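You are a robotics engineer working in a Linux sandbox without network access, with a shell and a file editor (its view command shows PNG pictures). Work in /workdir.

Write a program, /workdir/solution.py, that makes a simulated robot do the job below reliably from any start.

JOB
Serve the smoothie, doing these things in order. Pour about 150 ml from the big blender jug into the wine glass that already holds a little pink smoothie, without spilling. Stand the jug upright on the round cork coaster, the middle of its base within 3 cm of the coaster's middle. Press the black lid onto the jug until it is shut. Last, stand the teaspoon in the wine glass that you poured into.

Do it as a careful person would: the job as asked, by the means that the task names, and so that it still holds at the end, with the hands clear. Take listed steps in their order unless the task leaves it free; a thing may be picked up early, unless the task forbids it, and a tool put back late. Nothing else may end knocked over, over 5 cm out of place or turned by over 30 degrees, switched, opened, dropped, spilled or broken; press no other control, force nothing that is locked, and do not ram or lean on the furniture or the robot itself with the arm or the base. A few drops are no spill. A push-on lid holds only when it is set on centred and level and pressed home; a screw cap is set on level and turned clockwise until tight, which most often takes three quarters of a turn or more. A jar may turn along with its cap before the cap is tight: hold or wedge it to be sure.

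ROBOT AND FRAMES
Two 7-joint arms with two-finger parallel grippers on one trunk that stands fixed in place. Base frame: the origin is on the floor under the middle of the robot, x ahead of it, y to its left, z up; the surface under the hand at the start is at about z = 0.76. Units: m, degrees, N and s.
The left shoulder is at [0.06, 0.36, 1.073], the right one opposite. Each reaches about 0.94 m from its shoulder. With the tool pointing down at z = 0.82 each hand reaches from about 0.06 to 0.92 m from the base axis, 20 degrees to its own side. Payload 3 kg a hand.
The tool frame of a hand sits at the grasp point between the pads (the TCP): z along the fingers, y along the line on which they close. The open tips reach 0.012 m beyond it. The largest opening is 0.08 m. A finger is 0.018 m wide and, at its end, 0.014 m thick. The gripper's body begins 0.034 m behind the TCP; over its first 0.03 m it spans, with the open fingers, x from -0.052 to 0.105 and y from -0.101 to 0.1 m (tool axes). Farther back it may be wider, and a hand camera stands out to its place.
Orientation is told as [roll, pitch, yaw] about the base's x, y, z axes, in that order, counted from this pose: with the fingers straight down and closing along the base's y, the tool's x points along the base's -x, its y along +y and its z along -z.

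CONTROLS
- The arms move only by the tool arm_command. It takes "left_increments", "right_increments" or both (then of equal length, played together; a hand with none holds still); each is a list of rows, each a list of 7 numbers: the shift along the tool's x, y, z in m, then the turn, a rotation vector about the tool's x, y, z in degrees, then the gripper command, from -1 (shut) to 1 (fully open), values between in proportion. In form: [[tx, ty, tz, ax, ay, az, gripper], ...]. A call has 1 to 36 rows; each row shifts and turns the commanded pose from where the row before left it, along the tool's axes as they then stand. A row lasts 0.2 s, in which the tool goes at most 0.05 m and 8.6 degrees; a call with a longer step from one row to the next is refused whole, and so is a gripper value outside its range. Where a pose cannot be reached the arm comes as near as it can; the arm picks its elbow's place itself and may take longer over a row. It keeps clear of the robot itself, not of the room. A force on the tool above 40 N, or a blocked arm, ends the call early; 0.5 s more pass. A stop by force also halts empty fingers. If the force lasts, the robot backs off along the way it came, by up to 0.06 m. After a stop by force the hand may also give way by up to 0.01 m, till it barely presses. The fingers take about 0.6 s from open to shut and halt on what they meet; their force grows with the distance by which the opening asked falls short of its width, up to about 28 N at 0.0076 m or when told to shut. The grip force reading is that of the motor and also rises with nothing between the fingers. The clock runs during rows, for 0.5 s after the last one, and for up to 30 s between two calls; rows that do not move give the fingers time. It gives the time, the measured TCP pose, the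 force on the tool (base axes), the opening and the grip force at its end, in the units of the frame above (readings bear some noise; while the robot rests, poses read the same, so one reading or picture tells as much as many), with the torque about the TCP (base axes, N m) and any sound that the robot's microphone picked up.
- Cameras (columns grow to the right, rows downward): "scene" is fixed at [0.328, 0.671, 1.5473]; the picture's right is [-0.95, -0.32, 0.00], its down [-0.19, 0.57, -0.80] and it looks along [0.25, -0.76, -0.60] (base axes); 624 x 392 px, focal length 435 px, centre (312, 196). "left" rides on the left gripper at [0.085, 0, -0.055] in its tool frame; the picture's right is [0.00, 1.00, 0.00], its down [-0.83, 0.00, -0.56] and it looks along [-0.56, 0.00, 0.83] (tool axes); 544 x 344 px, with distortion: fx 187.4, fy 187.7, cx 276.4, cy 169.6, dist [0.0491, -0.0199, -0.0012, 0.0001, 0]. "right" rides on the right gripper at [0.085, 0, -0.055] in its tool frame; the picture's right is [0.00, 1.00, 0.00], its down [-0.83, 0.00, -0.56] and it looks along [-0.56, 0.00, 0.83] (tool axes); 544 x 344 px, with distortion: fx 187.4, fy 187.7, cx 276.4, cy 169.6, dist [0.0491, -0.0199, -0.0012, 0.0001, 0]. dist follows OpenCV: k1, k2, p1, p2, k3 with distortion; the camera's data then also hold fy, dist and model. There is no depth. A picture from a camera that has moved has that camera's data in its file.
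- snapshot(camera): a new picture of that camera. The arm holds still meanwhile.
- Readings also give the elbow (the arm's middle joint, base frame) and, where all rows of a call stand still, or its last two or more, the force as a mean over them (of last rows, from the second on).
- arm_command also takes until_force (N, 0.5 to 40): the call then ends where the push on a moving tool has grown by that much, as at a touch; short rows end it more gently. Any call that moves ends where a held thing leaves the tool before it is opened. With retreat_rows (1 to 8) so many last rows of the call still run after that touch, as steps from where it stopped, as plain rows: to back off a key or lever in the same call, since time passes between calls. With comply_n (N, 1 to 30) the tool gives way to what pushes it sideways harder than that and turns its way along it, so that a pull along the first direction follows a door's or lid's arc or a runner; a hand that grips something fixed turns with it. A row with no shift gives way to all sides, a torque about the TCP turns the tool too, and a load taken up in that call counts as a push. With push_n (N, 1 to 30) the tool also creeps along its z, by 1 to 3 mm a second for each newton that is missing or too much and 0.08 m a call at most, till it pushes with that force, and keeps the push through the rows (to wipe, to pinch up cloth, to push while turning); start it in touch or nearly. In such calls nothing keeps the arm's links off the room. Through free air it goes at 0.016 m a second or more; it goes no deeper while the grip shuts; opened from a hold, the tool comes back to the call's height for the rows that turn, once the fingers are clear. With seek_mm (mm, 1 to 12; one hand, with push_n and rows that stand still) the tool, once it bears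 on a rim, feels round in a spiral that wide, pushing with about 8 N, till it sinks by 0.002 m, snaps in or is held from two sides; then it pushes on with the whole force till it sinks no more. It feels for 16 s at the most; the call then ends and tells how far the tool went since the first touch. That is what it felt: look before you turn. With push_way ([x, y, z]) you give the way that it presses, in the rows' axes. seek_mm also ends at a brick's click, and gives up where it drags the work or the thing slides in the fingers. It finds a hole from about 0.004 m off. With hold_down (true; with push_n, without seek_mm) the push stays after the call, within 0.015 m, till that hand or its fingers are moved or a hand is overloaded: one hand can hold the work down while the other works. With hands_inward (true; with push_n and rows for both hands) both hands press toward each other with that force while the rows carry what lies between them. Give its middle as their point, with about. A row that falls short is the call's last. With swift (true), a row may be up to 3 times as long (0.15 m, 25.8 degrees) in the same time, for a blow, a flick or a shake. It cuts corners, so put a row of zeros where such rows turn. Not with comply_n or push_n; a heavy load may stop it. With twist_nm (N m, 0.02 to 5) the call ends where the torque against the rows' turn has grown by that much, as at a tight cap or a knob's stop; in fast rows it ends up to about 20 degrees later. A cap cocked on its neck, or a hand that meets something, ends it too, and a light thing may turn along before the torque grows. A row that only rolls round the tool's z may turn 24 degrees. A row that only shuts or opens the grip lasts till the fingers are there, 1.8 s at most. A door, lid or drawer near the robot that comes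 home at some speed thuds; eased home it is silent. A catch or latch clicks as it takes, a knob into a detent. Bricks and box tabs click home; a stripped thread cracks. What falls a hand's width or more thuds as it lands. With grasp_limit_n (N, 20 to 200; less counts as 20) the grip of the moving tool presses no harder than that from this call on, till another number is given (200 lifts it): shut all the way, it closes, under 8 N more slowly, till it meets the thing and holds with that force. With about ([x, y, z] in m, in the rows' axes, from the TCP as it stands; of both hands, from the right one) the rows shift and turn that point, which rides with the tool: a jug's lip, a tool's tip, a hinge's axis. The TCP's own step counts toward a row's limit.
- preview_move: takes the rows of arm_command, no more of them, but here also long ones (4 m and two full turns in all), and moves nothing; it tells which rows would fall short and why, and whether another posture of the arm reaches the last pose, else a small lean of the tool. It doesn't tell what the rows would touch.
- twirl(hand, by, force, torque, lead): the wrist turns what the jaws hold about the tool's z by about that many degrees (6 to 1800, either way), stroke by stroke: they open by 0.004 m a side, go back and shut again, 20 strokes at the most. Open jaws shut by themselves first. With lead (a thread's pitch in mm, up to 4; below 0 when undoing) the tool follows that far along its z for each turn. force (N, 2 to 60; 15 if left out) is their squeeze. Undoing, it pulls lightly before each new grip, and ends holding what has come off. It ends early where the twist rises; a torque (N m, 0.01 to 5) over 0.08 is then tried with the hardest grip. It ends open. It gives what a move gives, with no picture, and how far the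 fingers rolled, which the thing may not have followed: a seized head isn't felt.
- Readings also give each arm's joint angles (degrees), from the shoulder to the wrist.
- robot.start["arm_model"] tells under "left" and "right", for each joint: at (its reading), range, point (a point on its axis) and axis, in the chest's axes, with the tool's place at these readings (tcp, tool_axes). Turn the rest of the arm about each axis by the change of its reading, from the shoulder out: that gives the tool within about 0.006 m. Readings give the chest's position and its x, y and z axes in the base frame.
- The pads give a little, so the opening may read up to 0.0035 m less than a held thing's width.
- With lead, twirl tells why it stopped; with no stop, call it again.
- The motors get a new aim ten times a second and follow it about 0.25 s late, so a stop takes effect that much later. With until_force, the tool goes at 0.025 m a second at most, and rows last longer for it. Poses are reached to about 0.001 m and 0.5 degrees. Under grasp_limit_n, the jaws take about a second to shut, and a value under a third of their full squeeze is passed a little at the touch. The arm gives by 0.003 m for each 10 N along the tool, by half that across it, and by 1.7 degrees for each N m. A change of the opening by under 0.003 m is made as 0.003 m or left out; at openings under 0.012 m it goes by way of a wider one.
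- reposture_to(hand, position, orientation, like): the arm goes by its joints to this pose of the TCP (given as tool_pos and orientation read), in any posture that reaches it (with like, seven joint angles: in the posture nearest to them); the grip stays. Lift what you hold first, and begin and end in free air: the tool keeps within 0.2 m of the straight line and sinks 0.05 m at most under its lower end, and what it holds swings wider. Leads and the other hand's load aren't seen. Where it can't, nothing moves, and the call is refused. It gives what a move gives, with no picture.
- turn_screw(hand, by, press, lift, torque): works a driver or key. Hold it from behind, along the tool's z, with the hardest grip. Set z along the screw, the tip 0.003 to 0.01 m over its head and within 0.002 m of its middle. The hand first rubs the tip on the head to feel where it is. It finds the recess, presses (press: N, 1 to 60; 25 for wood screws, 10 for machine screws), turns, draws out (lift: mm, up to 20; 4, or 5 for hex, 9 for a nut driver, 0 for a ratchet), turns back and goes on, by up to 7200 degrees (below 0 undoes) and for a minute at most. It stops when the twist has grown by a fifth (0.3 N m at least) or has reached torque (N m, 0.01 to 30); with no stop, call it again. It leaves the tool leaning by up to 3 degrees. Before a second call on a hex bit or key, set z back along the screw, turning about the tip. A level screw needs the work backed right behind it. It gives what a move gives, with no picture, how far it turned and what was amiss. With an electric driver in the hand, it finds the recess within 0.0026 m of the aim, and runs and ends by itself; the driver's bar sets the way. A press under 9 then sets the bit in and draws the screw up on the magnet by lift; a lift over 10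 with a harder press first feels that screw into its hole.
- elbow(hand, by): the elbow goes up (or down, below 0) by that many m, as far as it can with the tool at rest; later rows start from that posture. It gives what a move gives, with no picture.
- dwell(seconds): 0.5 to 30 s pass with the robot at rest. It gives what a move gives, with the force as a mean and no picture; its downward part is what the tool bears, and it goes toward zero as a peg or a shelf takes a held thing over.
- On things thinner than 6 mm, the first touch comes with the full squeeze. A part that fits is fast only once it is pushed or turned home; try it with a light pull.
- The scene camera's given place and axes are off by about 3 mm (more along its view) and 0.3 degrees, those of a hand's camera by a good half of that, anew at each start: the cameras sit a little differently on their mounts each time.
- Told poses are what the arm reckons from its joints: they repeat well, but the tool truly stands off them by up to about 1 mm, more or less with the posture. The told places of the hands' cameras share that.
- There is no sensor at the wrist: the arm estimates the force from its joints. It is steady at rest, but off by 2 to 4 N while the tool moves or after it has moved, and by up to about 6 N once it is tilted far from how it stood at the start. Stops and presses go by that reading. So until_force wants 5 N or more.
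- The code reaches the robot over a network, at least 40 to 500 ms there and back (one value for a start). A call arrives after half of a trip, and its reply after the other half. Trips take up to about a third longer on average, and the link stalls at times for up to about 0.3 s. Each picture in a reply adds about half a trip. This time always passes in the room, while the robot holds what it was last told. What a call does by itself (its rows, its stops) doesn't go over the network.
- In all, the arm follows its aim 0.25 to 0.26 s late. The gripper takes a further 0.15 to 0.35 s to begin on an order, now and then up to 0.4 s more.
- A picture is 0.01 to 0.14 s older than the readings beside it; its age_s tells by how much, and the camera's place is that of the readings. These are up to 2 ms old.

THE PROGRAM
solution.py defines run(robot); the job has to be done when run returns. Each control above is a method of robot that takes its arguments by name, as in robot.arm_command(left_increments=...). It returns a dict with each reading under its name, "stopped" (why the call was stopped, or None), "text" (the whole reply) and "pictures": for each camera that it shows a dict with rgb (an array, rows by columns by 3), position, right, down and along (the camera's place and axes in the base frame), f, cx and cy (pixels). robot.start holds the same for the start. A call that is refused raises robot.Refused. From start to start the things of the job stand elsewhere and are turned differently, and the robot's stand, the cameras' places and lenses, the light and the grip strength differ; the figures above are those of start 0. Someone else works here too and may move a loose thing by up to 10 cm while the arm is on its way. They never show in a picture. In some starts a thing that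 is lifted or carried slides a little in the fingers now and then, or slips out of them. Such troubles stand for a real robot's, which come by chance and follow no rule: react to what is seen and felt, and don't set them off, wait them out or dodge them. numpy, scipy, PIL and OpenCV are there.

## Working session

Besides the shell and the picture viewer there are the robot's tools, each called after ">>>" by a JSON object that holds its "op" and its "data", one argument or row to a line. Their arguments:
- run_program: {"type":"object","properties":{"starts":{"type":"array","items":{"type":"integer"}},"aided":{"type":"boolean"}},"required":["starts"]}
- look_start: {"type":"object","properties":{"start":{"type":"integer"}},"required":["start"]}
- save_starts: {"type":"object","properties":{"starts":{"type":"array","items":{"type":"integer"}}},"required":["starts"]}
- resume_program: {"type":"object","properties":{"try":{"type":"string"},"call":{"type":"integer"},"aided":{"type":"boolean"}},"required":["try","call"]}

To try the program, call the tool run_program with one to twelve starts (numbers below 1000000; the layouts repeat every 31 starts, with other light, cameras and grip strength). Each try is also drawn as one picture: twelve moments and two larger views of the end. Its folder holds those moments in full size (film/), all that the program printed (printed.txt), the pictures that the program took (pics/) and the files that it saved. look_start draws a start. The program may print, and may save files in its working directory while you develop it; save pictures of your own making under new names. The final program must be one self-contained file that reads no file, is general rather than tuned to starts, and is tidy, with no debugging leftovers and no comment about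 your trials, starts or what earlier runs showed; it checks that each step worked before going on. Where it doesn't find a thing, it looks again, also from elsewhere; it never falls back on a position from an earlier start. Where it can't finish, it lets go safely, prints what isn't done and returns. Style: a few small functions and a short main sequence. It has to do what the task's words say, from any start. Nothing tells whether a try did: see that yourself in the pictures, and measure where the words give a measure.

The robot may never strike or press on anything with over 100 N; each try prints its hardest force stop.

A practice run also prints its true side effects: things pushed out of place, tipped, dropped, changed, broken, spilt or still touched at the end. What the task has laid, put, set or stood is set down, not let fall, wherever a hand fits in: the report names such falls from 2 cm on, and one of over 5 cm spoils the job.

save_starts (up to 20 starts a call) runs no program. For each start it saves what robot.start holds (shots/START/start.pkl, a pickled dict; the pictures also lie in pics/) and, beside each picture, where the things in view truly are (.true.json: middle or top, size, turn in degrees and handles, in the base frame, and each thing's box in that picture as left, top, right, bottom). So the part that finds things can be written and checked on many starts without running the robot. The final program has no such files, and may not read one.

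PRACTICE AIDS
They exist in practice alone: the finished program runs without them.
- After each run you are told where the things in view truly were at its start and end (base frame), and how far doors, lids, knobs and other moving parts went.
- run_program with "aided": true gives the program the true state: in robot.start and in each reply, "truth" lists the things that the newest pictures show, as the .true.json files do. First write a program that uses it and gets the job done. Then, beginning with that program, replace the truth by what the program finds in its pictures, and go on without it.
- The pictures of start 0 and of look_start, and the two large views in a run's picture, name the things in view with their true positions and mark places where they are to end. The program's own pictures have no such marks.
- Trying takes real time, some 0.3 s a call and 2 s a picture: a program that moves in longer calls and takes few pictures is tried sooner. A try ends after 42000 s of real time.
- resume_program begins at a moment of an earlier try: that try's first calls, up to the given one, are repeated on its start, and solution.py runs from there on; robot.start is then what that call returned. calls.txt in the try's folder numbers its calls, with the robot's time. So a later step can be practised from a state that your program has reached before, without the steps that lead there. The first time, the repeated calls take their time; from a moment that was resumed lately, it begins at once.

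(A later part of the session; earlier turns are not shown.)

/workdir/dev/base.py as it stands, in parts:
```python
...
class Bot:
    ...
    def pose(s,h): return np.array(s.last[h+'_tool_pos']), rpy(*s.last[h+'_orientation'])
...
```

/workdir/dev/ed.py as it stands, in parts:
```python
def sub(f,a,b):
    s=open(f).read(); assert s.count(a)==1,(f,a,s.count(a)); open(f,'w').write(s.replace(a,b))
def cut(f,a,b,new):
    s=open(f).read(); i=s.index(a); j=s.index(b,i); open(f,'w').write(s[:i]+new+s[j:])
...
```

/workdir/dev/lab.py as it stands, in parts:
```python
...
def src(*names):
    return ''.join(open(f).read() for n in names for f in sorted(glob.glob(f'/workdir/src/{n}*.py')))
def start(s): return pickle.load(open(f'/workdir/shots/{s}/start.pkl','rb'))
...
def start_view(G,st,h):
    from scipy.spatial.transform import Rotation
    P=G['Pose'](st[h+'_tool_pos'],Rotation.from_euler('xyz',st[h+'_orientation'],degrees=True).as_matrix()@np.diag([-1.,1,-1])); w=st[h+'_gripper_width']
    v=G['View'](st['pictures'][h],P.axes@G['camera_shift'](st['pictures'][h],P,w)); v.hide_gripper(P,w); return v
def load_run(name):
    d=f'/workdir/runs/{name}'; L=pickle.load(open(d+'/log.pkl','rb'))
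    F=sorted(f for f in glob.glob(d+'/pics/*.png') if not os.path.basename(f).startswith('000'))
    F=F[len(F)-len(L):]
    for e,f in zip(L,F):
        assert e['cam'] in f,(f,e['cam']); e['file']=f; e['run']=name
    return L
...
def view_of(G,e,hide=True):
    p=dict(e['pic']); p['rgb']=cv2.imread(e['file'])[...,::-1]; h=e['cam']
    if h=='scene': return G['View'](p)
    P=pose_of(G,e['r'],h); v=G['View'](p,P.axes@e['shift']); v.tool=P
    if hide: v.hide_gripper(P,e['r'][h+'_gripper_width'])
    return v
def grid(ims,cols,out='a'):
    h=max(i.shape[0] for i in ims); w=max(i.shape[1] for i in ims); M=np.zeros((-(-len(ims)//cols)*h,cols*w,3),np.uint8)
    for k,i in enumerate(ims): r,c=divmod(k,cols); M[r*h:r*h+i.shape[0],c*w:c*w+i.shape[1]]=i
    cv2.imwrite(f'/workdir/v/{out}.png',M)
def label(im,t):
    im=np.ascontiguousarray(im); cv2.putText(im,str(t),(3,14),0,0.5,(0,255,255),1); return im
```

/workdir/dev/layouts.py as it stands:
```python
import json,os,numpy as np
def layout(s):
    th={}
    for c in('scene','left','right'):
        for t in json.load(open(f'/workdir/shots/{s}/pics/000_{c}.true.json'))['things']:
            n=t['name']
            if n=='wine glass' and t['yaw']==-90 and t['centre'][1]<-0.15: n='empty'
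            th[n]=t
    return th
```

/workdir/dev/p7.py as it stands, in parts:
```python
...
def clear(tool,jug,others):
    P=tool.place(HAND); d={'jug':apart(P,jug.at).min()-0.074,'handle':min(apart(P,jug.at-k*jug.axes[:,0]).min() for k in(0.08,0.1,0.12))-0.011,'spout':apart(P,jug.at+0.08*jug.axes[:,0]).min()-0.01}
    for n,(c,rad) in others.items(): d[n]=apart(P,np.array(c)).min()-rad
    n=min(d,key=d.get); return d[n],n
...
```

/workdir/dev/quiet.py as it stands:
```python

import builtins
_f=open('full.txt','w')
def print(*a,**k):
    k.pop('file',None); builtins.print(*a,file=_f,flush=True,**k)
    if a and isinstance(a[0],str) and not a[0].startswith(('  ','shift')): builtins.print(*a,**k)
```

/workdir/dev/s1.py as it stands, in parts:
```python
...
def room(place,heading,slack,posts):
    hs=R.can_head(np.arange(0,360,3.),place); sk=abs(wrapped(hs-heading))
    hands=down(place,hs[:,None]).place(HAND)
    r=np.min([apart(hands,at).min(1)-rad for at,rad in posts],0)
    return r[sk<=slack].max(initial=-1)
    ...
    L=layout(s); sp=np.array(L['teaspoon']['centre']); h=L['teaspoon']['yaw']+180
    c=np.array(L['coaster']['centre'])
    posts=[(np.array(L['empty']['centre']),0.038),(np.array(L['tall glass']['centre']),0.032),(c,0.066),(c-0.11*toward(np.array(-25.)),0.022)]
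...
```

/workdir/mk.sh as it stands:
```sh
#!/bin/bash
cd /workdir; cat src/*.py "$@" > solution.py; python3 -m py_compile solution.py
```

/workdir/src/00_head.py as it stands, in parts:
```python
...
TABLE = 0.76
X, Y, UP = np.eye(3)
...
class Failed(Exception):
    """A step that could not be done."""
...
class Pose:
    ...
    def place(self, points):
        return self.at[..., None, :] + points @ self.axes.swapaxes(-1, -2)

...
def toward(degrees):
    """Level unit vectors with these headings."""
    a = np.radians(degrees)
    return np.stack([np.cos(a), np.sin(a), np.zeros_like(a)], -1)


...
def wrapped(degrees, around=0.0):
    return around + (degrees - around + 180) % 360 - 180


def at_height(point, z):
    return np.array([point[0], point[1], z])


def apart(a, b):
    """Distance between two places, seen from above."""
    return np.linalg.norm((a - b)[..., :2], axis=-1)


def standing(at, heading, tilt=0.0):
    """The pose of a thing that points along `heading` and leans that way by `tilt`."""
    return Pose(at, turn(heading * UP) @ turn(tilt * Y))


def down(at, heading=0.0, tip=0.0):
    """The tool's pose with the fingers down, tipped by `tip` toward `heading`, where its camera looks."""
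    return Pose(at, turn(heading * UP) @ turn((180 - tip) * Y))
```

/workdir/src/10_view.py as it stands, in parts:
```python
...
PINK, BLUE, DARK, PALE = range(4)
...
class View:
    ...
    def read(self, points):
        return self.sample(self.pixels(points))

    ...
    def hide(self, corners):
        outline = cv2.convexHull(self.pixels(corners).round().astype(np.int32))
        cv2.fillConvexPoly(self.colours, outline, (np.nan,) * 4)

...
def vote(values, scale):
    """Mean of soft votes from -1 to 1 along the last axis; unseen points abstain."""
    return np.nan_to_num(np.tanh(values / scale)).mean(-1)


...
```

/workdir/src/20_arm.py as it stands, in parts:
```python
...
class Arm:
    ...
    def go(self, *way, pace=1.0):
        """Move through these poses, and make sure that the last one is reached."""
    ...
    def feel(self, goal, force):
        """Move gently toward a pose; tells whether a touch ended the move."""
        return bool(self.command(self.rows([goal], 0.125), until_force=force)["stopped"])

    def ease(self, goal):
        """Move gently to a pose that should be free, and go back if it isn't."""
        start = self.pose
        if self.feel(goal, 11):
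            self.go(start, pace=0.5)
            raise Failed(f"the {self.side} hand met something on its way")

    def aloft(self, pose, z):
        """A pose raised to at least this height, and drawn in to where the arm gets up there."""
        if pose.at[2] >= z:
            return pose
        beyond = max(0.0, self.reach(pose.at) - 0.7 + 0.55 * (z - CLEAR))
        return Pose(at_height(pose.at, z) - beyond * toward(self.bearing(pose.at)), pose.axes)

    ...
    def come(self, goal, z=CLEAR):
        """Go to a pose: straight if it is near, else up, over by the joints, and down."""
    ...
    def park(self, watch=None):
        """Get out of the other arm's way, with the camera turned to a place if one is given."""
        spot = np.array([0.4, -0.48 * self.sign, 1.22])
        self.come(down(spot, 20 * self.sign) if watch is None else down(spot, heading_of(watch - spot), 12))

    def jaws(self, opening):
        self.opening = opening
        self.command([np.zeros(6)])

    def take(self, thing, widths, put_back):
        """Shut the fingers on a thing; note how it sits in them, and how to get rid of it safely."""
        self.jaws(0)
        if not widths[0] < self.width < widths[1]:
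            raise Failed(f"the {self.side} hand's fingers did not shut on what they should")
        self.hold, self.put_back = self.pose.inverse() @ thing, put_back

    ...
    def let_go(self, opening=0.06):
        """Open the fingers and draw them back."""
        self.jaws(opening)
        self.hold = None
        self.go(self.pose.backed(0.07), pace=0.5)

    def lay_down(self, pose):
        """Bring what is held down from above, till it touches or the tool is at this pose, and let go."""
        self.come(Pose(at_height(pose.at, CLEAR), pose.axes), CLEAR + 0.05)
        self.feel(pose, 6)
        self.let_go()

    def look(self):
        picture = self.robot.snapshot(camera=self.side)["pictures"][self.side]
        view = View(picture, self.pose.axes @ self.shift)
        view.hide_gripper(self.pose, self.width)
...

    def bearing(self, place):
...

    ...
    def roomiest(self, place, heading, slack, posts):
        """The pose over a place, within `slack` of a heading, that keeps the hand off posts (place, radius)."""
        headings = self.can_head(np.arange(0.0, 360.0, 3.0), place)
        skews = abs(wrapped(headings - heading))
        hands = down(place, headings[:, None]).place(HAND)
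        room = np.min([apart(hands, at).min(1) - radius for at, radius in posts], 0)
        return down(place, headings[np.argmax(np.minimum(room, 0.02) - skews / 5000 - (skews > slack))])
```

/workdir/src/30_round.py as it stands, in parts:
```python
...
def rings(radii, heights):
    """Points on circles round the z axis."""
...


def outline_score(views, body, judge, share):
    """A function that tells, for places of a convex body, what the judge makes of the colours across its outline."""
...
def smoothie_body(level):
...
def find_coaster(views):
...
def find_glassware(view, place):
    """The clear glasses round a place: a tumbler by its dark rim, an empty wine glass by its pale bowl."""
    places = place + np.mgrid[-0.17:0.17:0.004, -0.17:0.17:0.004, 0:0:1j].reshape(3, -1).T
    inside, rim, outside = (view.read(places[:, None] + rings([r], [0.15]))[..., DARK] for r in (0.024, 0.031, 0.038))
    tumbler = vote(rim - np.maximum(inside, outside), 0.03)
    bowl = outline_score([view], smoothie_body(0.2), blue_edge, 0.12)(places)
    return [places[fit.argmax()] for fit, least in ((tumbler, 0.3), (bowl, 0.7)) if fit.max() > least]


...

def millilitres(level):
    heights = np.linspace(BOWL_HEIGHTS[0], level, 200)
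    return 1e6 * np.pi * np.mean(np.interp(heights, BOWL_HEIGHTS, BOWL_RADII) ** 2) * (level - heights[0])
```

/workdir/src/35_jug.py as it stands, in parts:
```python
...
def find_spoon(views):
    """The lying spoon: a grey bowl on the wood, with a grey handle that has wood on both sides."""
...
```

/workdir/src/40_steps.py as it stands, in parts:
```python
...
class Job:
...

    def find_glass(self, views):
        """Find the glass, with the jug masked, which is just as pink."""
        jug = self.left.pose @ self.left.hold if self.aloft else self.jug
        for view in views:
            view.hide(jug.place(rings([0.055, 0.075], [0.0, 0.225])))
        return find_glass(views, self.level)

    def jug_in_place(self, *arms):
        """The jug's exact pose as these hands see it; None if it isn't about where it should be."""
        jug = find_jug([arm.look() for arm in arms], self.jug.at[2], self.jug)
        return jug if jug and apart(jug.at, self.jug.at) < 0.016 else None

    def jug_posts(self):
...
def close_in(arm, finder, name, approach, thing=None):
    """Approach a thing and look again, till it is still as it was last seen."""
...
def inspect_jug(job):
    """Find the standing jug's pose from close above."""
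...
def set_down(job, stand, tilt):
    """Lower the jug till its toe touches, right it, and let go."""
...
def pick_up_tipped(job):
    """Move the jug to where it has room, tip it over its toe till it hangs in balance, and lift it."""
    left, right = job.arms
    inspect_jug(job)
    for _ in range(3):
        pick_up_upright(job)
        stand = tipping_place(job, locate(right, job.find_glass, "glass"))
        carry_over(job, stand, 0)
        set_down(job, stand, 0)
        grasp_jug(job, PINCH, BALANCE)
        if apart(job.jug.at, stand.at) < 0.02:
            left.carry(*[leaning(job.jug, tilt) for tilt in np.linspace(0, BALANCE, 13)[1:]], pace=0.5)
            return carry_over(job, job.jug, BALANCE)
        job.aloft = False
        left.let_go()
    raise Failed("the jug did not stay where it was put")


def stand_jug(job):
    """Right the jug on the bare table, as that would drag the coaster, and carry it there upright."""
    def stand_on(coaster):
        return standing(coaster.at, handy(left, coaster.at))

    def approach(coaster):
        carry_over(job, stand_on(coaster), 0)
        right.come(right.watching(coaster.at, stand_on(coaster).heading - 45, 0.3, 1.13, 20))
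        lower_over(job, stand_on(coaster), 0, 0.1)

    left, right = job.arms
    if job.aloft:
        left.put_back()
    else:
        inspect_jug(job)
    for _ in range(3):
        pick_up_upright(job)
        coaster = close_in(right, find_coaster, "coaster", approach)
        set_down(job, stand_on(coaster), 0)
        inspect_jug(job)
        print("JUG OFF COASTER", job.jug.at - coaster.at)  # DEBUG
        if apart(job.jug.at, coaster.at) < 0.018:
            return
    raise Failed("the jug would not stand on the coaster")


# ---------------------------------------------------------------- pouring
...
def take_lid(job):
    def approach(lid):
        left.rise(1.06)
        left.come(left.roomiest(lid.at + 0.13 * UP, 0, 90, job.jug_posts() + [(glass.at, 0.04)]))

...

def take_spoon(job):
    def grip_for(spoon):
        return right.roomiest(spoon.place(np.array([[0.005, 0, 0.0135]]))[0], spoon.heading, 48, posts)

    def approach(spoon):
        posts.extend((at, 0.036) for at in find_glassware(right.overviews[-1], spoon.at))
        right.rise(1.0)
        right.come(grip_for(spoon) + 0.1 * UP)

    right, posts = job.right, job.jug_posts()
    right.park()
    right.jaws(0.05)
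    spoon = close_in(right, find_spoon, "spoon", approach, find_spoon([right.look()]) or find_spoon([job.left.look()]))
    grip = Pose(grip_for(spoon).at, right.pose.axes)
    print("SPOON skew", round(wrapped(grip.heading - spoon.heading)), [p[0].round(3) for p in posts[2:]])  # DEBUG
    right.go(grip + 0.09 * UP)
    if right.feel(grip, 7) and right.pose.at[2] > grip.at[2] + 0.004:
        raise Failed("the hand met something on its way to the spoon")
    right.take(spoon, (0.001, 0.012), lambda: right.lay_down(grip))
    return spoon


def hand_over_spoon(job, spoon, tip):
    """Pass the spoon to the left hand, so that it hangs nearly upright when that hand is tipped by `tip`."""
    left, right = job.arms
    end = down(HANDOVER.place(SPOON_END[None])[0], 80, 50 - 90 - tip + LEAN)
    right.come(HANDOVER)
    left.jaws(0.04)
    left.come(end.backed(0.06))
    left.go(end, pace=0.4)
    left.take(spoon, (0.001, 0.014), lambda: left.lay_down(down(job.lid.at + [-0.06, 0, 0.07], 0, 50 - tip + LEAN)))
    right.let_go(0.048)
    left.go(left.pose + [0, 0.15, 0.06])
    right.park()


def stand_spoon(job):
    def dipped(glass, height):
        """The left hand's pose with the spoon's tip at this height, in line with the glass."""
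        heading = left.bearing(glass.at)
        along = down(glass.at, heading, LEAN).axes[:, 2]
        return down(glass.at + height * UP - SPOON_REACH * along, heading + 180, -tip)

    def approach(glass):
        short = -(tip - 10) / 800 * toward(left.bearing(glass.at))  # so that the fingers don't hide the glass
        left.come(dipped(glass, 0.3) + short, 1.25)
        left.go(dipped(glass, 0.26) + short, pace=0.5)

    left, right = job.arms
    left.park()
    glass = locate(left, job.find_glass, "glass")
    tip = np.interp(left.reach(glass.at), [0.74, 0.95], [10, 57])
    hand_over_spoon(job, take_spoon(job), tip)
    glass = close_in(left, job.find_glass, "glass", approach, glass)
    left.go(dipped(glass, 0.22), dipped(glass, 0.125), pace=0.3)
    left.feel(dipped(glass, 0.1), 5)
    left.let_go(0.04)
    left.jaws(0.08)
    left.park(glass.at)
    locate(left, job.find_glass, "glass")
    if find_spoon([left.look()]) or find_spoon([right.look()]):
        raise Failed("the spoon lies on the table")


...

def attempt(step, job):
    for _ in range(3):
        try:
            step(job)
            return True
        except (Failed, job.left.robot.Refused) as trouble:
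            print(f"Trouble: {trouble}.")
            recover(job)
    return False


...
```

```bash
cd /workdir/dev && sed -i "s|    c=np.array(L\['coaster'\]\['centre'\])|    if 'empty' not in L or 'coaster' not in L: print(s,sp[:2]); continue\n    c=np.array(L['coaster']['centre']); L['tall glass']={'centre':(np.array(L['empty']['centre'])+[-0.005,-0.1,0]).round(3)}|" s1.py && OMP_NUM_THREADS=1 python3 s1.py
```

```text
0 [ 0.408 -0.171] -16 [0.675, -0.295] [ 0.67  -0.395] [0.566 0.064] 0.110 0.151 [0. 0. 0. 0.]
1 [ 0.598 -0.307]
2 [ 0.498 -0.152] -71 [0.725, -0.245] [ 0.72  -0.345] [ 0.464 -0.001] -0.011 0.016 [0.03 0.03 0.   0.  ]
3 [ 0.453 -0.242] -99 [0.725, -0.245] [ 0.72  -0.345] [ 0.458 -0.027] -1.000 0.067 [0.02 0.02 0.   0.  ]
4 [ 0.549 -0.256] -29 [0.675, -0.245] [ 0.67  -0.345] [0.4   0.003] 0.025 0.032 [0. 0. 0. 0.]
5 [ 0.557 -0.319]
6 [ 0.562 -0.4  ] 73 [0.675, -0.295] [ 0.67  -0.395] [0.429 0.062] -0.019 0.016 [0.04 0.04 0.   0.04]
7 [ 0.453 -0.151] -13 [0.725, -0.295] [ 0.72  -0.395] [0.497 0.074] 0.066 0.078 [0.02 0.02 0.   0.  ]
8 [ 0.44 -0.14] -126 [0.725, -0.295] [ 0.72  -0.395] [0.476 0.061] 0.043 0.058 [0.04 0.04 0.   0.  ]
9 [ 0.521 -0.337] -154 [0.675, -0.195] [ 0.67  -0.295] [0.394 0.132] 0.022 0.043 [0.02 0.   0.   0.  ]
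10 [ 0.598 -0.429] 97 [0.725, -0.295] [ 0.72  -0.395] [0.493 0.086] 0.009 0.033 [0.02 0.02 0.   0.  ]
11 [ 0.488 -0.084]
12 [ 0.391 -0.38 ] 68 [0.675, -0.295] [ 0.67  -0.395] [0.404 0.062] 0.140 0.185 [0. 0. 0. 0.]
13 [ 0.568 -0.317] 87 [0.725, -0.245] [ 0.72  -0.345] [0.503 0.122] 0.024 0.034 [0.02 0.02 0.   0.  ]
14 [ 0.55  -0.455] 54 [0.725, -0.245] [ 0.72  -0.345] [0.66  0.113] 0.107 0.114 [0. 0. 0. 0.]
15 [ 0.55  -0.383] 124 [0.675, -0.295] [ 0.67  -0.395] [0.61  0.057] 0.019 0.019 [0.11 0.07 0.   0.02]
16 [ 0.427 -0.403]
17 [ 0.545 -0.354]
18 [ 0.462 -0.282]
19 [ 0.476 -0.343] 145 [0.725, -0.245] [ 0.72  -0.345] [0.489 0.085] 0.124 0.127 [0. 0. 0. 0.]
20 [ 0.47  -0.311] 151 [0.675, -0.195] [ 0.67  -0.295] [0.444 0.158] 0.082 0.089 [0. 0. 0. 0.]
21 [ 0.559 -0.289] -111 [0.725, -0.245] [ 0.72  -0.345] [0.646 0.132] -1.000 0.041 [0.12 0.12 0.   0.  ]
22 [ 0.445 -0.073]
23 [ 0.438 -0.254] -134 [0.675, -0.195] [ 0.67  -0.295] [0.409 0.048] -1.000 0.104 [0. 0. 0. 0.]
24 [ 0.462 -0.085] 95 [0.725, -0.245] [ 0.72  -0.345] [0.518 0.088] 0.053 0.059 [0. 0. 0. 0.]
25 [ 0.515 -0.244]
26 [ 0.479 -0.135] -131 [0.725, -0.245] [ 0.72  -0.345] [0.621 0.113] 0.117 0.137 [0. 0. 0. 0.]
27 [ 0.565 -0.347] 165 [0.725, -0.245] [ 0.72  -0.345] [0.583 0.118] 0.021 0.049 [0.02 0.02 0.   0.  ]
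28 [ 0.508 -0.346] 5 [0.725, -0.245] [ 0.72  -0.345] [ 0.461 -0.028] 0.123 0.123 [0. 0. 0. 0.]
29 [ 0.513 -0.263] 85 [0.675, -0.245] [ 0.67  -0.345] [0.418 0.007] 0.026 0.042 [0.08 0.08 0.   0.07]
30 [ 0.486 -0.227]
[0.023  0.0206 0.     0.0058]
```

```bash
cd /workdir/dev && cat > s2.py <<'E'
from lab import *
G={}; exec(src('00','10','20','30','35'),G); globals().update(G)
def fg(views, place):
    places = place + np.mgrid[-0.17:0.17:0.004, -0.17:0.17:0.004, 0:0:1j].reshape(3, -1).T
    T=[]
    for view in views:
        inside, rim, outside = (view.read(places[:, None] + rings([r], [0.15]))[..., DARK] for r in (0.024, 0.031, 0.038))
        T.append(vote(rim - np.maximum(inside, outside), 0.03))
    tumbler=np.mean(T,0)
    bowl = outline_score(views, smoothie_body(0.2), blue_edge, 0.12)(places)
    return [(places[fit.argmax()][:2].round(3),round(float(fit.max()),2)) for fit in (tumbler,bowl)]
for s in range(31):
    L=layout(s); st=start(s); v=start_view(G,st,'right')
    print(s,L.get('empty',{}).get('centre'),fg([v],np.array([0.62,-0.29,0.76])))
for r in sorted(glob.glob('/workdir/runs/04[01]_*')):
    L=load_run(os.path.basename(r)); E=[e for e in L if e['cam']=='right' and e['r']['right_tool_pos'][2]>1.18]
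    sp=[e for e in E if 'take_spoon' in e['where']]
    if not sp: continue
    a,b=view_of(G,E[0]),view_of(G,sp[0]); P=np.array([0.62,-0.29,0.76])
    print(r[-11:],layout(int(r.split('start')[1])%31).get('empty',{}).get('centre'),'\n  first',fg([a],P),'\n  park',fg([b],P),'\n  both',fg([a,b],P))
E
OMP_NUM_THREADS=1 python3 s2.py
```

```text
0 [0.675, -0.295, 0.86] [(array([ 0.67 , -0.392]), 0.62), (array([ 0.674, -0.296]), 0.9)]
1 None [(array([ 0.766, -0.296]), 0.28), (array([ 0.774, -0.196]), 0.84)]
2 [0.725, -0.245, 0.86] [(array([ 0.718, -0.344]), 0.46), (array([ 0.65, -0.42]), 0.75)]
3 [0.725, -0.245, 0.86] [(array([ 0.718, -0.344]), 0.62), (array([ 0.722, -0.244]), 0.97)]
4 [0.675, -0.245, 0.86] [(array([ 0.67 , -0.344]), 0.8), (array([ 0.674, -0.244]), 0.96)]
5 None [(array([ 0.722, -0.348]), 0.38), (array([ 0.726, -0.248]), 0.87)]
6 [0.675, -0.295, 0.86] [(array([ 0.67 , -0.396]), 0.61), (array([ 0.674, -0.296]), 0.96)]
7 [0.725, -0.295, 0.86] [(array([ 0.718, -0.396]), 0.65), (array([ 0.722, -0.296]), 0.88)]
8 [0.725, -0.295, 0.86] [(array([ 0.718, -0.396]), 0.56), (array([ 0.726, -0.296]), 0.93)]
9 [0.675, -0.195, 0.86] [(array([ 0.67 , -0.292]), 0.36), (array([ 0.674, -0.196]), 0.95)]
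10 [0.725, -0.295, 0.86] [(array([ 0.718, -0.396]), 0.55), (array([ 0.722, -0.296]), 0.97)]
11 None [(array([ 0.718, -0.296]), 0.38), (array([ 0.722, -0.196]), 0.87)]
12 [0.675, -0.295, 0.86] [(array([ 0.67 , -0.396]), 0.47), (array([ 0.674, -0.296]), 0.94)]
13 [0.725, -0.245, 0.86] [(array([ 0.718, -0.344]), 0.43), (array([ 0.722, -0.244]), 0.93)]
14 [0.725, -0.245, 0.86] [(array([ 0.722, -0.344]), 0.31), (array([ 0.642, -0.42 ]), 0.75)]
15 [0.675, -0.295, 0.86] [(array([ 0.67 , -0.396]), 0.43), (array([ 0.674, -0.296]), 0.97)]
16 None [(array([ 0.718, -0.344]), 0.57), (array([ 0.726, -0.244]), 0.82)]
17 None [(array([ 0.718, -0.344]), 0.27), (array([ 0.722, -0.244]), 0.86)]
18 None [(array([ 0.718, -0.392]), 0.42), (array([ 0.722, -0.292]), 0.93)]
19 [0.725, -0.245, 0.86] [(array([ 0.718, -0.344]), 0.7), (array([ 0.722, -0.244]), 0.97)]
20 [0.675, -0.195, 0.86] [(array([ 0.67 , -0.292]), 0.68), (array([ 0.674, -0.196]), 0.98)]
21 [0.725, -0.245, 0.86] [(array([ 0.718, -0.344]), 0.68), (array([ 0.722, -0.244]), 0.96)]
22 None [(array([ 0.718, -0.344]), 0.6), (array([ 0.722, -0.244]), 0.94)]
23 [0.675, -0.195, 0.86] [(array([ 0.67 , -0.296]), 0.57), (array([ 0.674, -0.196]), 0.9)]
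24 [0.725, -0.245, 0.86] [(array([ 0.718, -0.344]), 0.48), (array([ 0.722, -0.244]), 0.97)]
25 None [(array([ 0.766, -0.344]), 0.46), (array([ 0.77 , -0.244]), 0.91)]
26 [0.725, -0.245, 0.86] [(array([ 0.718, -0.344]), 0.43), (array([ 0.722, -0.244]), 0.96)]
27 [0.725, -0.245, 0.86] [(array([ 0.722, -0.344]), 0.51), (array([ 0.646, -0.42 ]), 0.73)]
28 [0.725, -0.245, 0.86] [(array([ 0.718, -0.344]), 0.61), (array([ 0.722, -0.244]), 0.93)]
29 [0.675, -0.245, 0.86] [(array([ 0.67 , -0.344]), 0.74), (array([ 0.674, -0.248]), 0.97)]
30 None [(array([ 0.718, -0.344]), 0.29), (array([ 0.722, -0.244]), 0.87)]
040_start50 [0.725, -0.245, 0.86] 
  first [(array([ 0.718, -0.344]), 0.58), (array([ 0.722, -0.244]), 0.92)] 
  park [(array([ 0.722, -0.344]), 0.28), (array([ 0.722, -0.256]), 0.56)] 
  both [(array([ 0.718, -0.344]), 0.42), (array([ 0.722, -0.248]), 0.71)]
040_start59 [0.725, -0.245, 0.86] 
  first [(array([ 0.722, -0.344]), 0.64), (array([ 0.726, -0.244]), 0.92)] 
  park [(array([ 0.722, -0.344]), 0.46), (array([ 0.722, -0.252]), 0.67)] 
  both [(array([ 0.722, -0.344]), 0.55), (array([ 0.726, -0.244]), 0.76)]
041_start42 None 
  first [(array([ 0.718, -0.296]), 0.69), (array([ 0.722, -0.196]), 0.91)] 
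  park [(array([ 0.718, -0.296]), 0.35), (array([ 0.618, -0.456]), 0.75)] 
  both [(array([ 0.718, -0.296]), 0.52), (array([ 0.722, -0.196]), 0.45)]
041_start45 [0.725, -0.245, 0.86] 
  first [(array([ 0.722, -0.348]), 0.68), (array([ 0.726, -0.248]), 0.9)] 
  park [(array([ 0.722, -0.344]), 0.52), (array([ 0.726, -0.256]), 0.64)] 
  both [(array([ 0.722, -0.348]), 0.56), (array([ 0.726, -0.248]), 0.76)]
041_start52 [0.725, -0.245, 0.86] 
  first [(array([ 0.718, -0.344]), 0.63), (array([ 0.722, -0.244]), 0.91)] 
  park [(array([ 0.718, -0.344]), 0.42), (array([ 0.722, -0.252]), 0.63)] 
  both [(array([ 0.718, -0.344]), 0.52), (array([ 0.726, -0.244]), 0.71)]
041_start60 [0.675, -0.245, 0.86] 
  first [(array([ 0.67 , -0.344]), 0.81), (array([ 0.674, -0.244]), 0.95)] 
  park [(array([ 0.67 , -0.344]), 0.62), (array([ 0.77 , -0.228]), 0.59)] 
  both [(array([ 0.67 , -0.344]), 0.71), (array([ 0.674, -0.244]), 0.73)]
```

```bash
cd /workdir/dev && cat > s3.py <<'E'
from lab import *
G={}; exec(src('00','10','20','30','35'),G); globals().update(G)
ims=[]
for r in sorted(glob.glob('/workdir/runs/0[34]*')):
    if not os.path.exists(r+'/log.pkl'): continue
    try: L=load_run(os.path.basename(r))
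    except Exception as e: continue
    for e in L:
        if e['where'].endswith('stand_spoon>_let2'):
            v=view_of(G,e); g=[t for t in e['pic']['truth'] if t['name']=='wine glass' and t['centre'][1]>-0.15]
            if not g: continue
            at=at_height(g[0]['centre'],TABLE); f=[outline_score([v],smoothie_body(0.16),pink_spot,0.25)(np.array([at+d]))[0] for d in (0*X,0.02*X,0.04*Y)]
            p=v.read(at+rings([0.012,0.024],[0.16,0.16])[None])[0][:,PINK]
            print(r[-11:],np.round(f,2),np.isfinite(p).mean().round(2),np.nanmedian(p).round(3),find_glass([v],0.16) is not None)
            ims.append(label(cv2.imread(e['file']),r[-11:]))
grid(ims[-6:],3)
E
OMP_NUM_THREADS=1 python3 s3.py; grep -h "stand_spoon>feel" /workdir/runs/0[34]*/full.txt | cut -c1-190
```

```text
/031_start6 [ 0.44  0.34 -0.11] 1.0 0.205 False
   78 154.3 attempt>stand_spoon>feel>command l 6 p [0.7112, 0.1594, 0.9855] q [9, 23, 9, 103, -5, 44, -177] F [-0.4, -0.4, 0.6] w 0.009 44.1  
    8 126.5 stand_spoon>feel>command l 5 p [0.8973, 0.2562, 0.9863] q [-1, 48, 12, 70, -13, 35, -173] F [0.6, -1.2, -2.2] w 0.0026 23.9  
  234 445.1 attempt>stand_spoon>feel>command l 5 p [0.9164, -0.0079, 0.985] q [28, 71, -10, 42, 21, 10, -191] F [-0.2, 1.7, -2.8] w 0.0089 31.0  
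  227 370.4 attempt>stand_spoon>feel>command l 6 p [0.8293, 0.1039, 0.9858] q [21, 40, -4, 85, 4, 25, -182] F [1.4, 0.9, 1.5] w 0.0092 25.7  
  319 560.3 attempt>stand_spoon>feel>command l 5 p [0.7598, 0.1418, 0.9861] q [8, 31, 12, 91, -8, 46, -175] F [0.7, 0.0, 1.2] w 0.0093 40.9  
  227 431.1 attempt>stand_spoon>feel>command l 6 p [0.8362, 0.1191, 0.9865] q [20, 40, -4, 85, 5, 23, -184] F [0.1, 2.4, -0.7] w 0.0023 42.0  
  230 435.5 attempt>stand_spoon>feel>command l 5 p [0.7941, 0.0866, 0.9866] q [7, 37, 16, 88, -17, 32, -170] F [1.6, -0.2, 0.4] w 0.0095 28.8  
  227 466.5 attempt>stand_spoon>feel>command l 6 p [0.8006, 0.1729, 0.9865] q [-2, 35, 19, 90, -17, 36, -170] F [-1.4, -1.7, 0.0] w 0.0093 20.3  Traceback (most recent call last):
  File "/workdir/dev/s3.py", line 10, in <module>
    v=view_of(G,e); g=[t for t in e['pic']['truth'] if t['name']=='wine glass' and t['centre'][1]>-0.15]
                                  ~~~~~~~~^^^^^^^^^
TypeError: 'NoneType' object is not iterable
```

View /workdir/v/a.png

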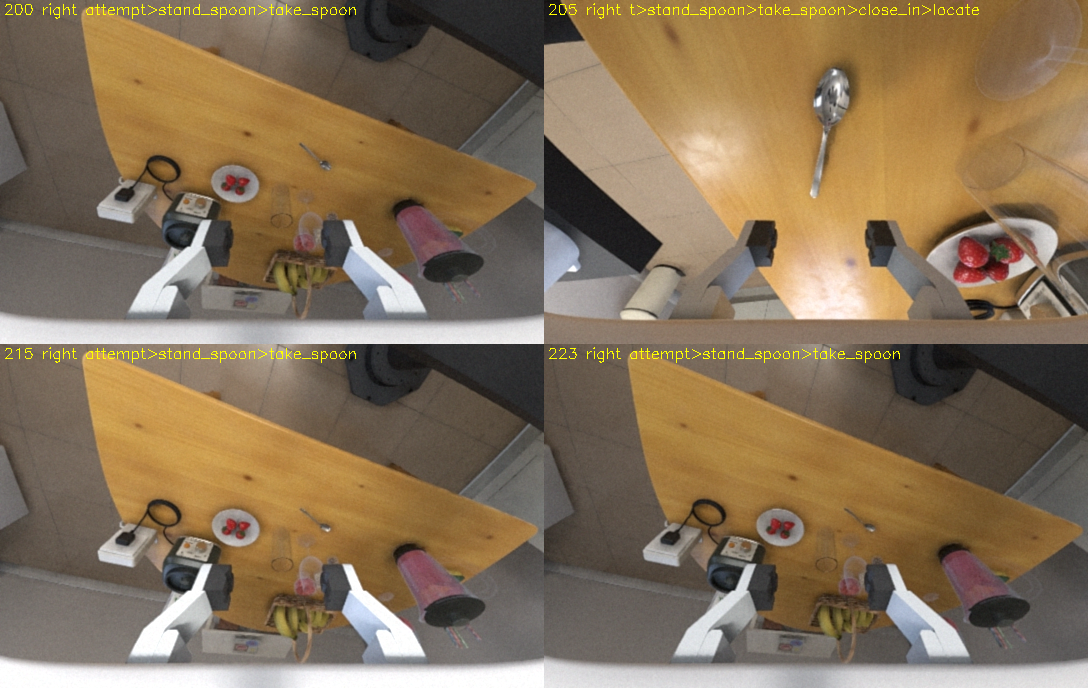

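```bash
cd /workdir/dev && sed -i "s/for t in e\['pic'\]\['truth'\] if/for t in e['pic']['truth'] or [] if/" s3.py && OMP_NUM_THREADS=1 python3 s3.py
```

```text
/031_start6 [ 0.44  0.34 -0.11] 1.0 0.205 False
039_start33 [0.34 0.28 0.04] 0.35 0.194 False
040_start50 [ 0.6   0.15 -0.19] 0.92 0.206 False
040_start59 [ 0.64  0.04 -0.04] 1.0 0.225 True
041_start42 [ 0.51  0.11 -0.18] 0.9 0.213 False
041_start45 [ 0.59  0.05 -0.12] 1.0 0.22 False
041_start60 [ 0.6   0.17 -0.19] 1.0 0.22 False
```

View /workdir/v/a.png

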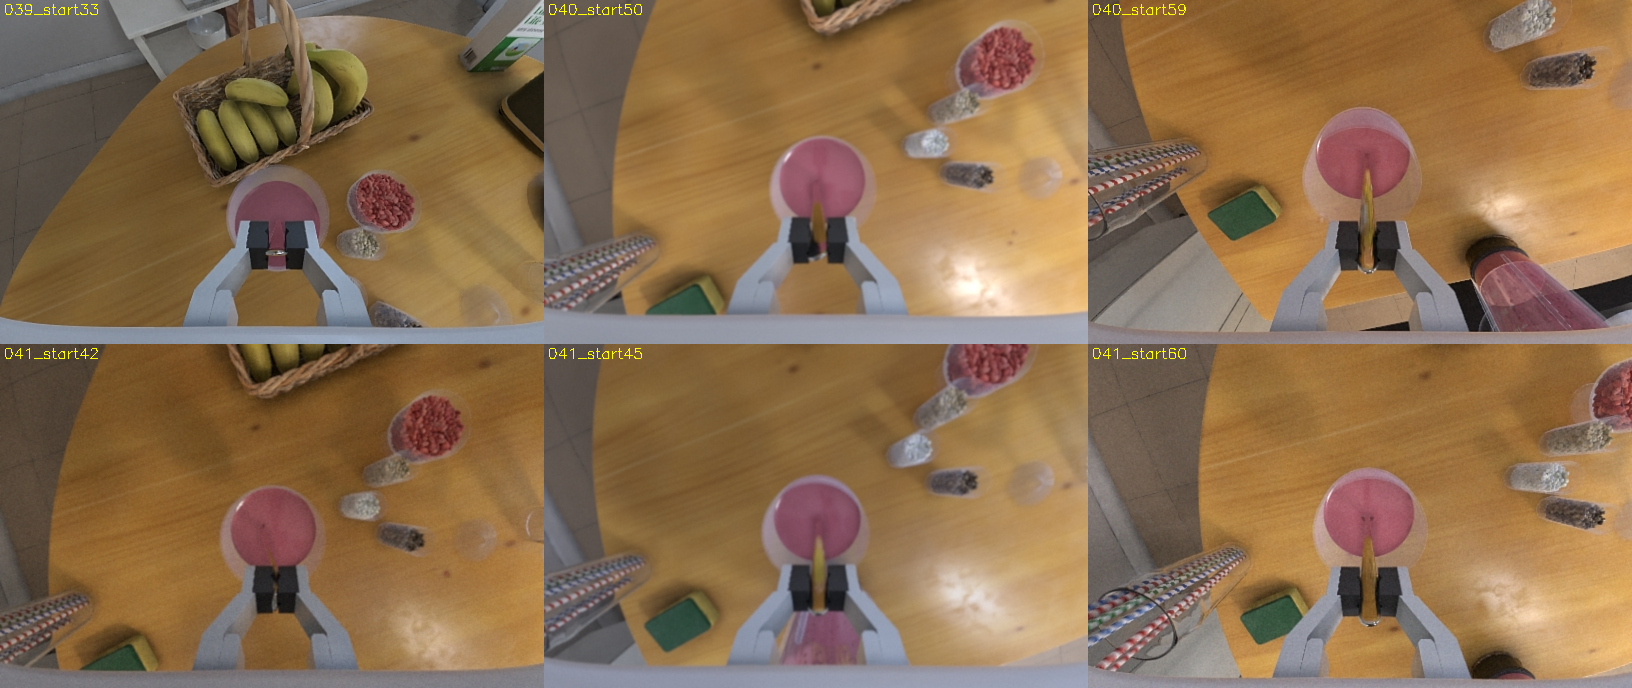

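```bash
cd /workdir/dev && cat ed.py && python3 - <<'E'
from ed import *
sub(A,'''        """The pose over a place, within `slack` of a heading, that keeps the hand off posts (place, radius)."""''',
'''        """The pose over a place, within `slack` of a heading, that best clears posts (place, radius), and its room."""''')
sub(A,'''        return down(place, headings[np.argmax(np.minimum(room, 0.02) - skews / 5000 - (skews > slack))])''',
'''        room = np.minimum(room, 0.02) - (skews > slack)
        best = np.argmax(room - skews / 5000)
        return down(place, headings[best]), room[best]''')
sub(S,'''job.jug_posts() + [(glass.at, 0.04)]))''','''job.jug_posts() + [(glass.at, 0.04)])[0])''')
sub(R,'''((tumbler, 0.3), (bowl, 0.7))''','''((tumbler, 0.25), (bowl, 0.78))''')
sub(R,'''def millilitres(level):''','''def smoothie_at(view, glass, level):
    """Whether the smoothie's surface shows where the glass is thought to be."""
    pink = view.read(glass.at + rings([0.012, 0.024], [level, level])[None])[..., PINK]
    return (pink > 0.1).sum() > 2 * (pink <= 0.1).sum()


def millilitres(level):''')
cut(S,'    def find_glass(self, views):','    def jug_in_place(','''    def without_jug(self, views):
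        jug = self.left.pose @ self.left.hold if self.aloft else self.jug
        for view in views:
            view.hide(jug.place(rings([0.055, 0.075], [0.0, 0.225])))
        return views

    def find_glass(self, views):
        """Find the glass, with the jug masked, which is just as pink."""
        return find_glass(self.without_jug(views), self.level)

''')
sub(S,'''        set_down(job, stand_on(coaster), 0)
        inspect_jug(job)
        print("JUG OFF COASTER", job.jug.at - coaster.at)  # DEBUG
        if apart(job.jug.at, coaster.at) < 0.018:
            return
''','''        set_down(job, stand_on(coaster), 0)
        side_view = right.look()
        inspect_jug(job)
        print("JUG OFF COASTER", job.jug.at - coaster.at)  # DEBUG
        strays = [find_coaster([view]) for view in job.without_jug([side_view, right.look()])]
        if apart(job.jug.at, coaster.at) < 0.018 and not any(c and 0.03 < apart(c.at, coaster.at) < 0.12 for c in strays):
            return
''')
cut(S,'def take_spoon(job):','def hand_over_spoon(','''def spoon_grip(right, spoon, posts):
    """A grip at the spoon's middle if the hand has room for it, else the roomiest one; tells which it is."""
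    grips = [right.roomiest(spoon.place(np.array([[x, 0, 0.0135]]))[0], spoon.heading + flip, 48, posts)
             for flip in (0, 180) for x in (0.005, 0.05, -0.045)]
    proper = grips[0][1] > 0.004
    return (grips[0] if proper else max(grips, key=lambda grip: grip[1]))[0], proper


def take_spoon(job):
    """Pinch the lying spoon with the right hand; if it lies too close to something, first pull it clear."""
    def approach(spoon):
        right.come(right.aloft(down(spoon.at), 1.22))
        posts.extend((at, 0.037) for at in find_glassware(right.look(), spoon.at))
        right.come(spoon_grip(right, spoon, posts)[0] + 0.1 * UP)

    right, posts = job.right, job.jug_posts()
    right.park()
    right.jaws(0.05)
    spoon = find_spoon([right.look()]) or find_spoon([job.left.look()])
    for _ in range(3):
        spoon = close_in(right, find_spoon, "spoon", approach, spoon)
        grip, proper = spoon_grip(right, spoon, posts)
        print("SPOON skew", round(wrapped(grip.heading - spoon.heading)), proper, [p[0].round(3) for p in posts[2:]])  # DEBUG
        right.come(grip + 0.09 * UP)
        if right.feel(grip, 7) and right.pose.at[2] > grip.at[2] + 0.004:
            raise Failed("the hand met something on its way to the spoon")
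        if proper:
            right.take(spoon, (0.001, 0.012), lambda: right.lay_down(grip))
            return spoon
        pull = -0.08 * toward(right.bearing(spoon.at))
        right.jaws(0)
        right.ease(grip + pull)
        right.let_go(0.05)
        spoon += pull
    raise Failed("the hand has no room at the spoon")


''')
cut(S,'    glass = close_in(left, job.find_glass, "glass", approach, glass)\n    left.go(dipped','    left.let_go(0.04)','''    for _ in range(3):
        glass = close_in(left, job.find_glass, "glass", approach, glass)
        left.go(dipped(glass, 0.22), dipped(glass, 0.125), pace=0.3)
        left.feel(dipped(glass, 0.1), 5)
        if smoothie_at(left.look(), glass, job.level):
            break
        left.go(dipped(glass, 0.26), pace=0.3)
    else:
        raise Failed("the spoon did not get into the glass")
''')
sub(S,'''def attempt(step, job):
    for _ in range(3):''','''def attempt(step, job):
    for _ in range(4):''')
E
cat > s4.py <<'E'
from lab import *
G={}; exec(src('00','10','20','30','35'),G); globals().update(G)
G['believed']=lambda p,f,l:(p,f)
for r in sorted(glob.glob('/workdir/runs/04[01]*')):
    L=load_run(os.path.basename(r)); out=[]
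    for e in L:
        if e['cam']=='right' and ('sight_rim' in e['where'] or e['where'].startswith('attempt>stand_jug>inspect_jug')):
            j=[t for t in e['pic']['truth'] if t['name']=='coaster'] or [layout(int(r.split('start')[1])%31)['coaster']]
            jug=standing(at_height(j[0]['centre'],0.766),0); v=view_of(G,e); v.hide(jug.place(rings([0.055, 0.075], [0.0, 0.225])))
            p,f=G['find_coaster']([v]); out.append((e['n'],round(float(f),2),round(float(apart(p.at,jug.at)),2)))
    print(r[-11:],out)
E
OMP_NUM_THREADS=1 python3 s4.py; cat x9.py; grep -h "find_coaster fit" ../runs/04*/full.txt | awk '{print $3}' | tr '\n' ' '
```

```text
def sub(f,a,b):
    s=open(f).read(); assert s.count(a)==1,(f,a,s.count(a)); open(f,'w').write(s.replace(a,b))
def cut(f,a,b,new):
    s=open(f).read(); i=s.index(a); j=s.index(b,i); open(f,'w').write(s[:i]+new+s[j:])
V,A,R,J,S=('/workdir/src/'+n for n in('10_view.py','20_arm.py','30_round.py','35_jug.py','40_steps.py'))
040_start42 [(155, 0.18, 0.5)]
040_start50 [(162, 0.11, 0.16)]
040_start52 []
040_start59 [(151, 0.13, 0.16), (154, 0.18, 0.42)]
041_start42 [(153, 0.18, 0.29), (160, 0.09, 0.42)]
041_start45 [(158, 0.11, 0.47), (165, 0.04, 0.18)]
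041_start52 [(164, 0.22, 0.57), (171, 0.07, 0.3)]
041_start60 [(161, 0.07, 0.18), (168, 0.05, 0.42)]

def _job(robot):
    global camera_shift
    camera_shift=lambda *a: np.zeros(3)
    robot.start={**robot.start,'pictures':{'left':None,'right':None}}
    job=Job(robot)
    for a in job.arms: a.opening=0 if a.width<0.045 else a.width
    return job
def _run(robot):
    job=_job(robot); job.right.park(); job.jug=true_jug([job.right.look()])
    print('spoon',attempt(stand_spoon,job))
0.12 0.67 0.38 0.69 0.65 0.63 0.69 0.07 0.69 0.34 0.66 0.72 0.64 0.75 0.68 0.76 
```

```bash
cd /workdir && ./mk.sh dev/log.py dev/quiet.py && python3 -c "import ast;ast.parse(open('solution.py').read())"
```

```text
(no output)
```

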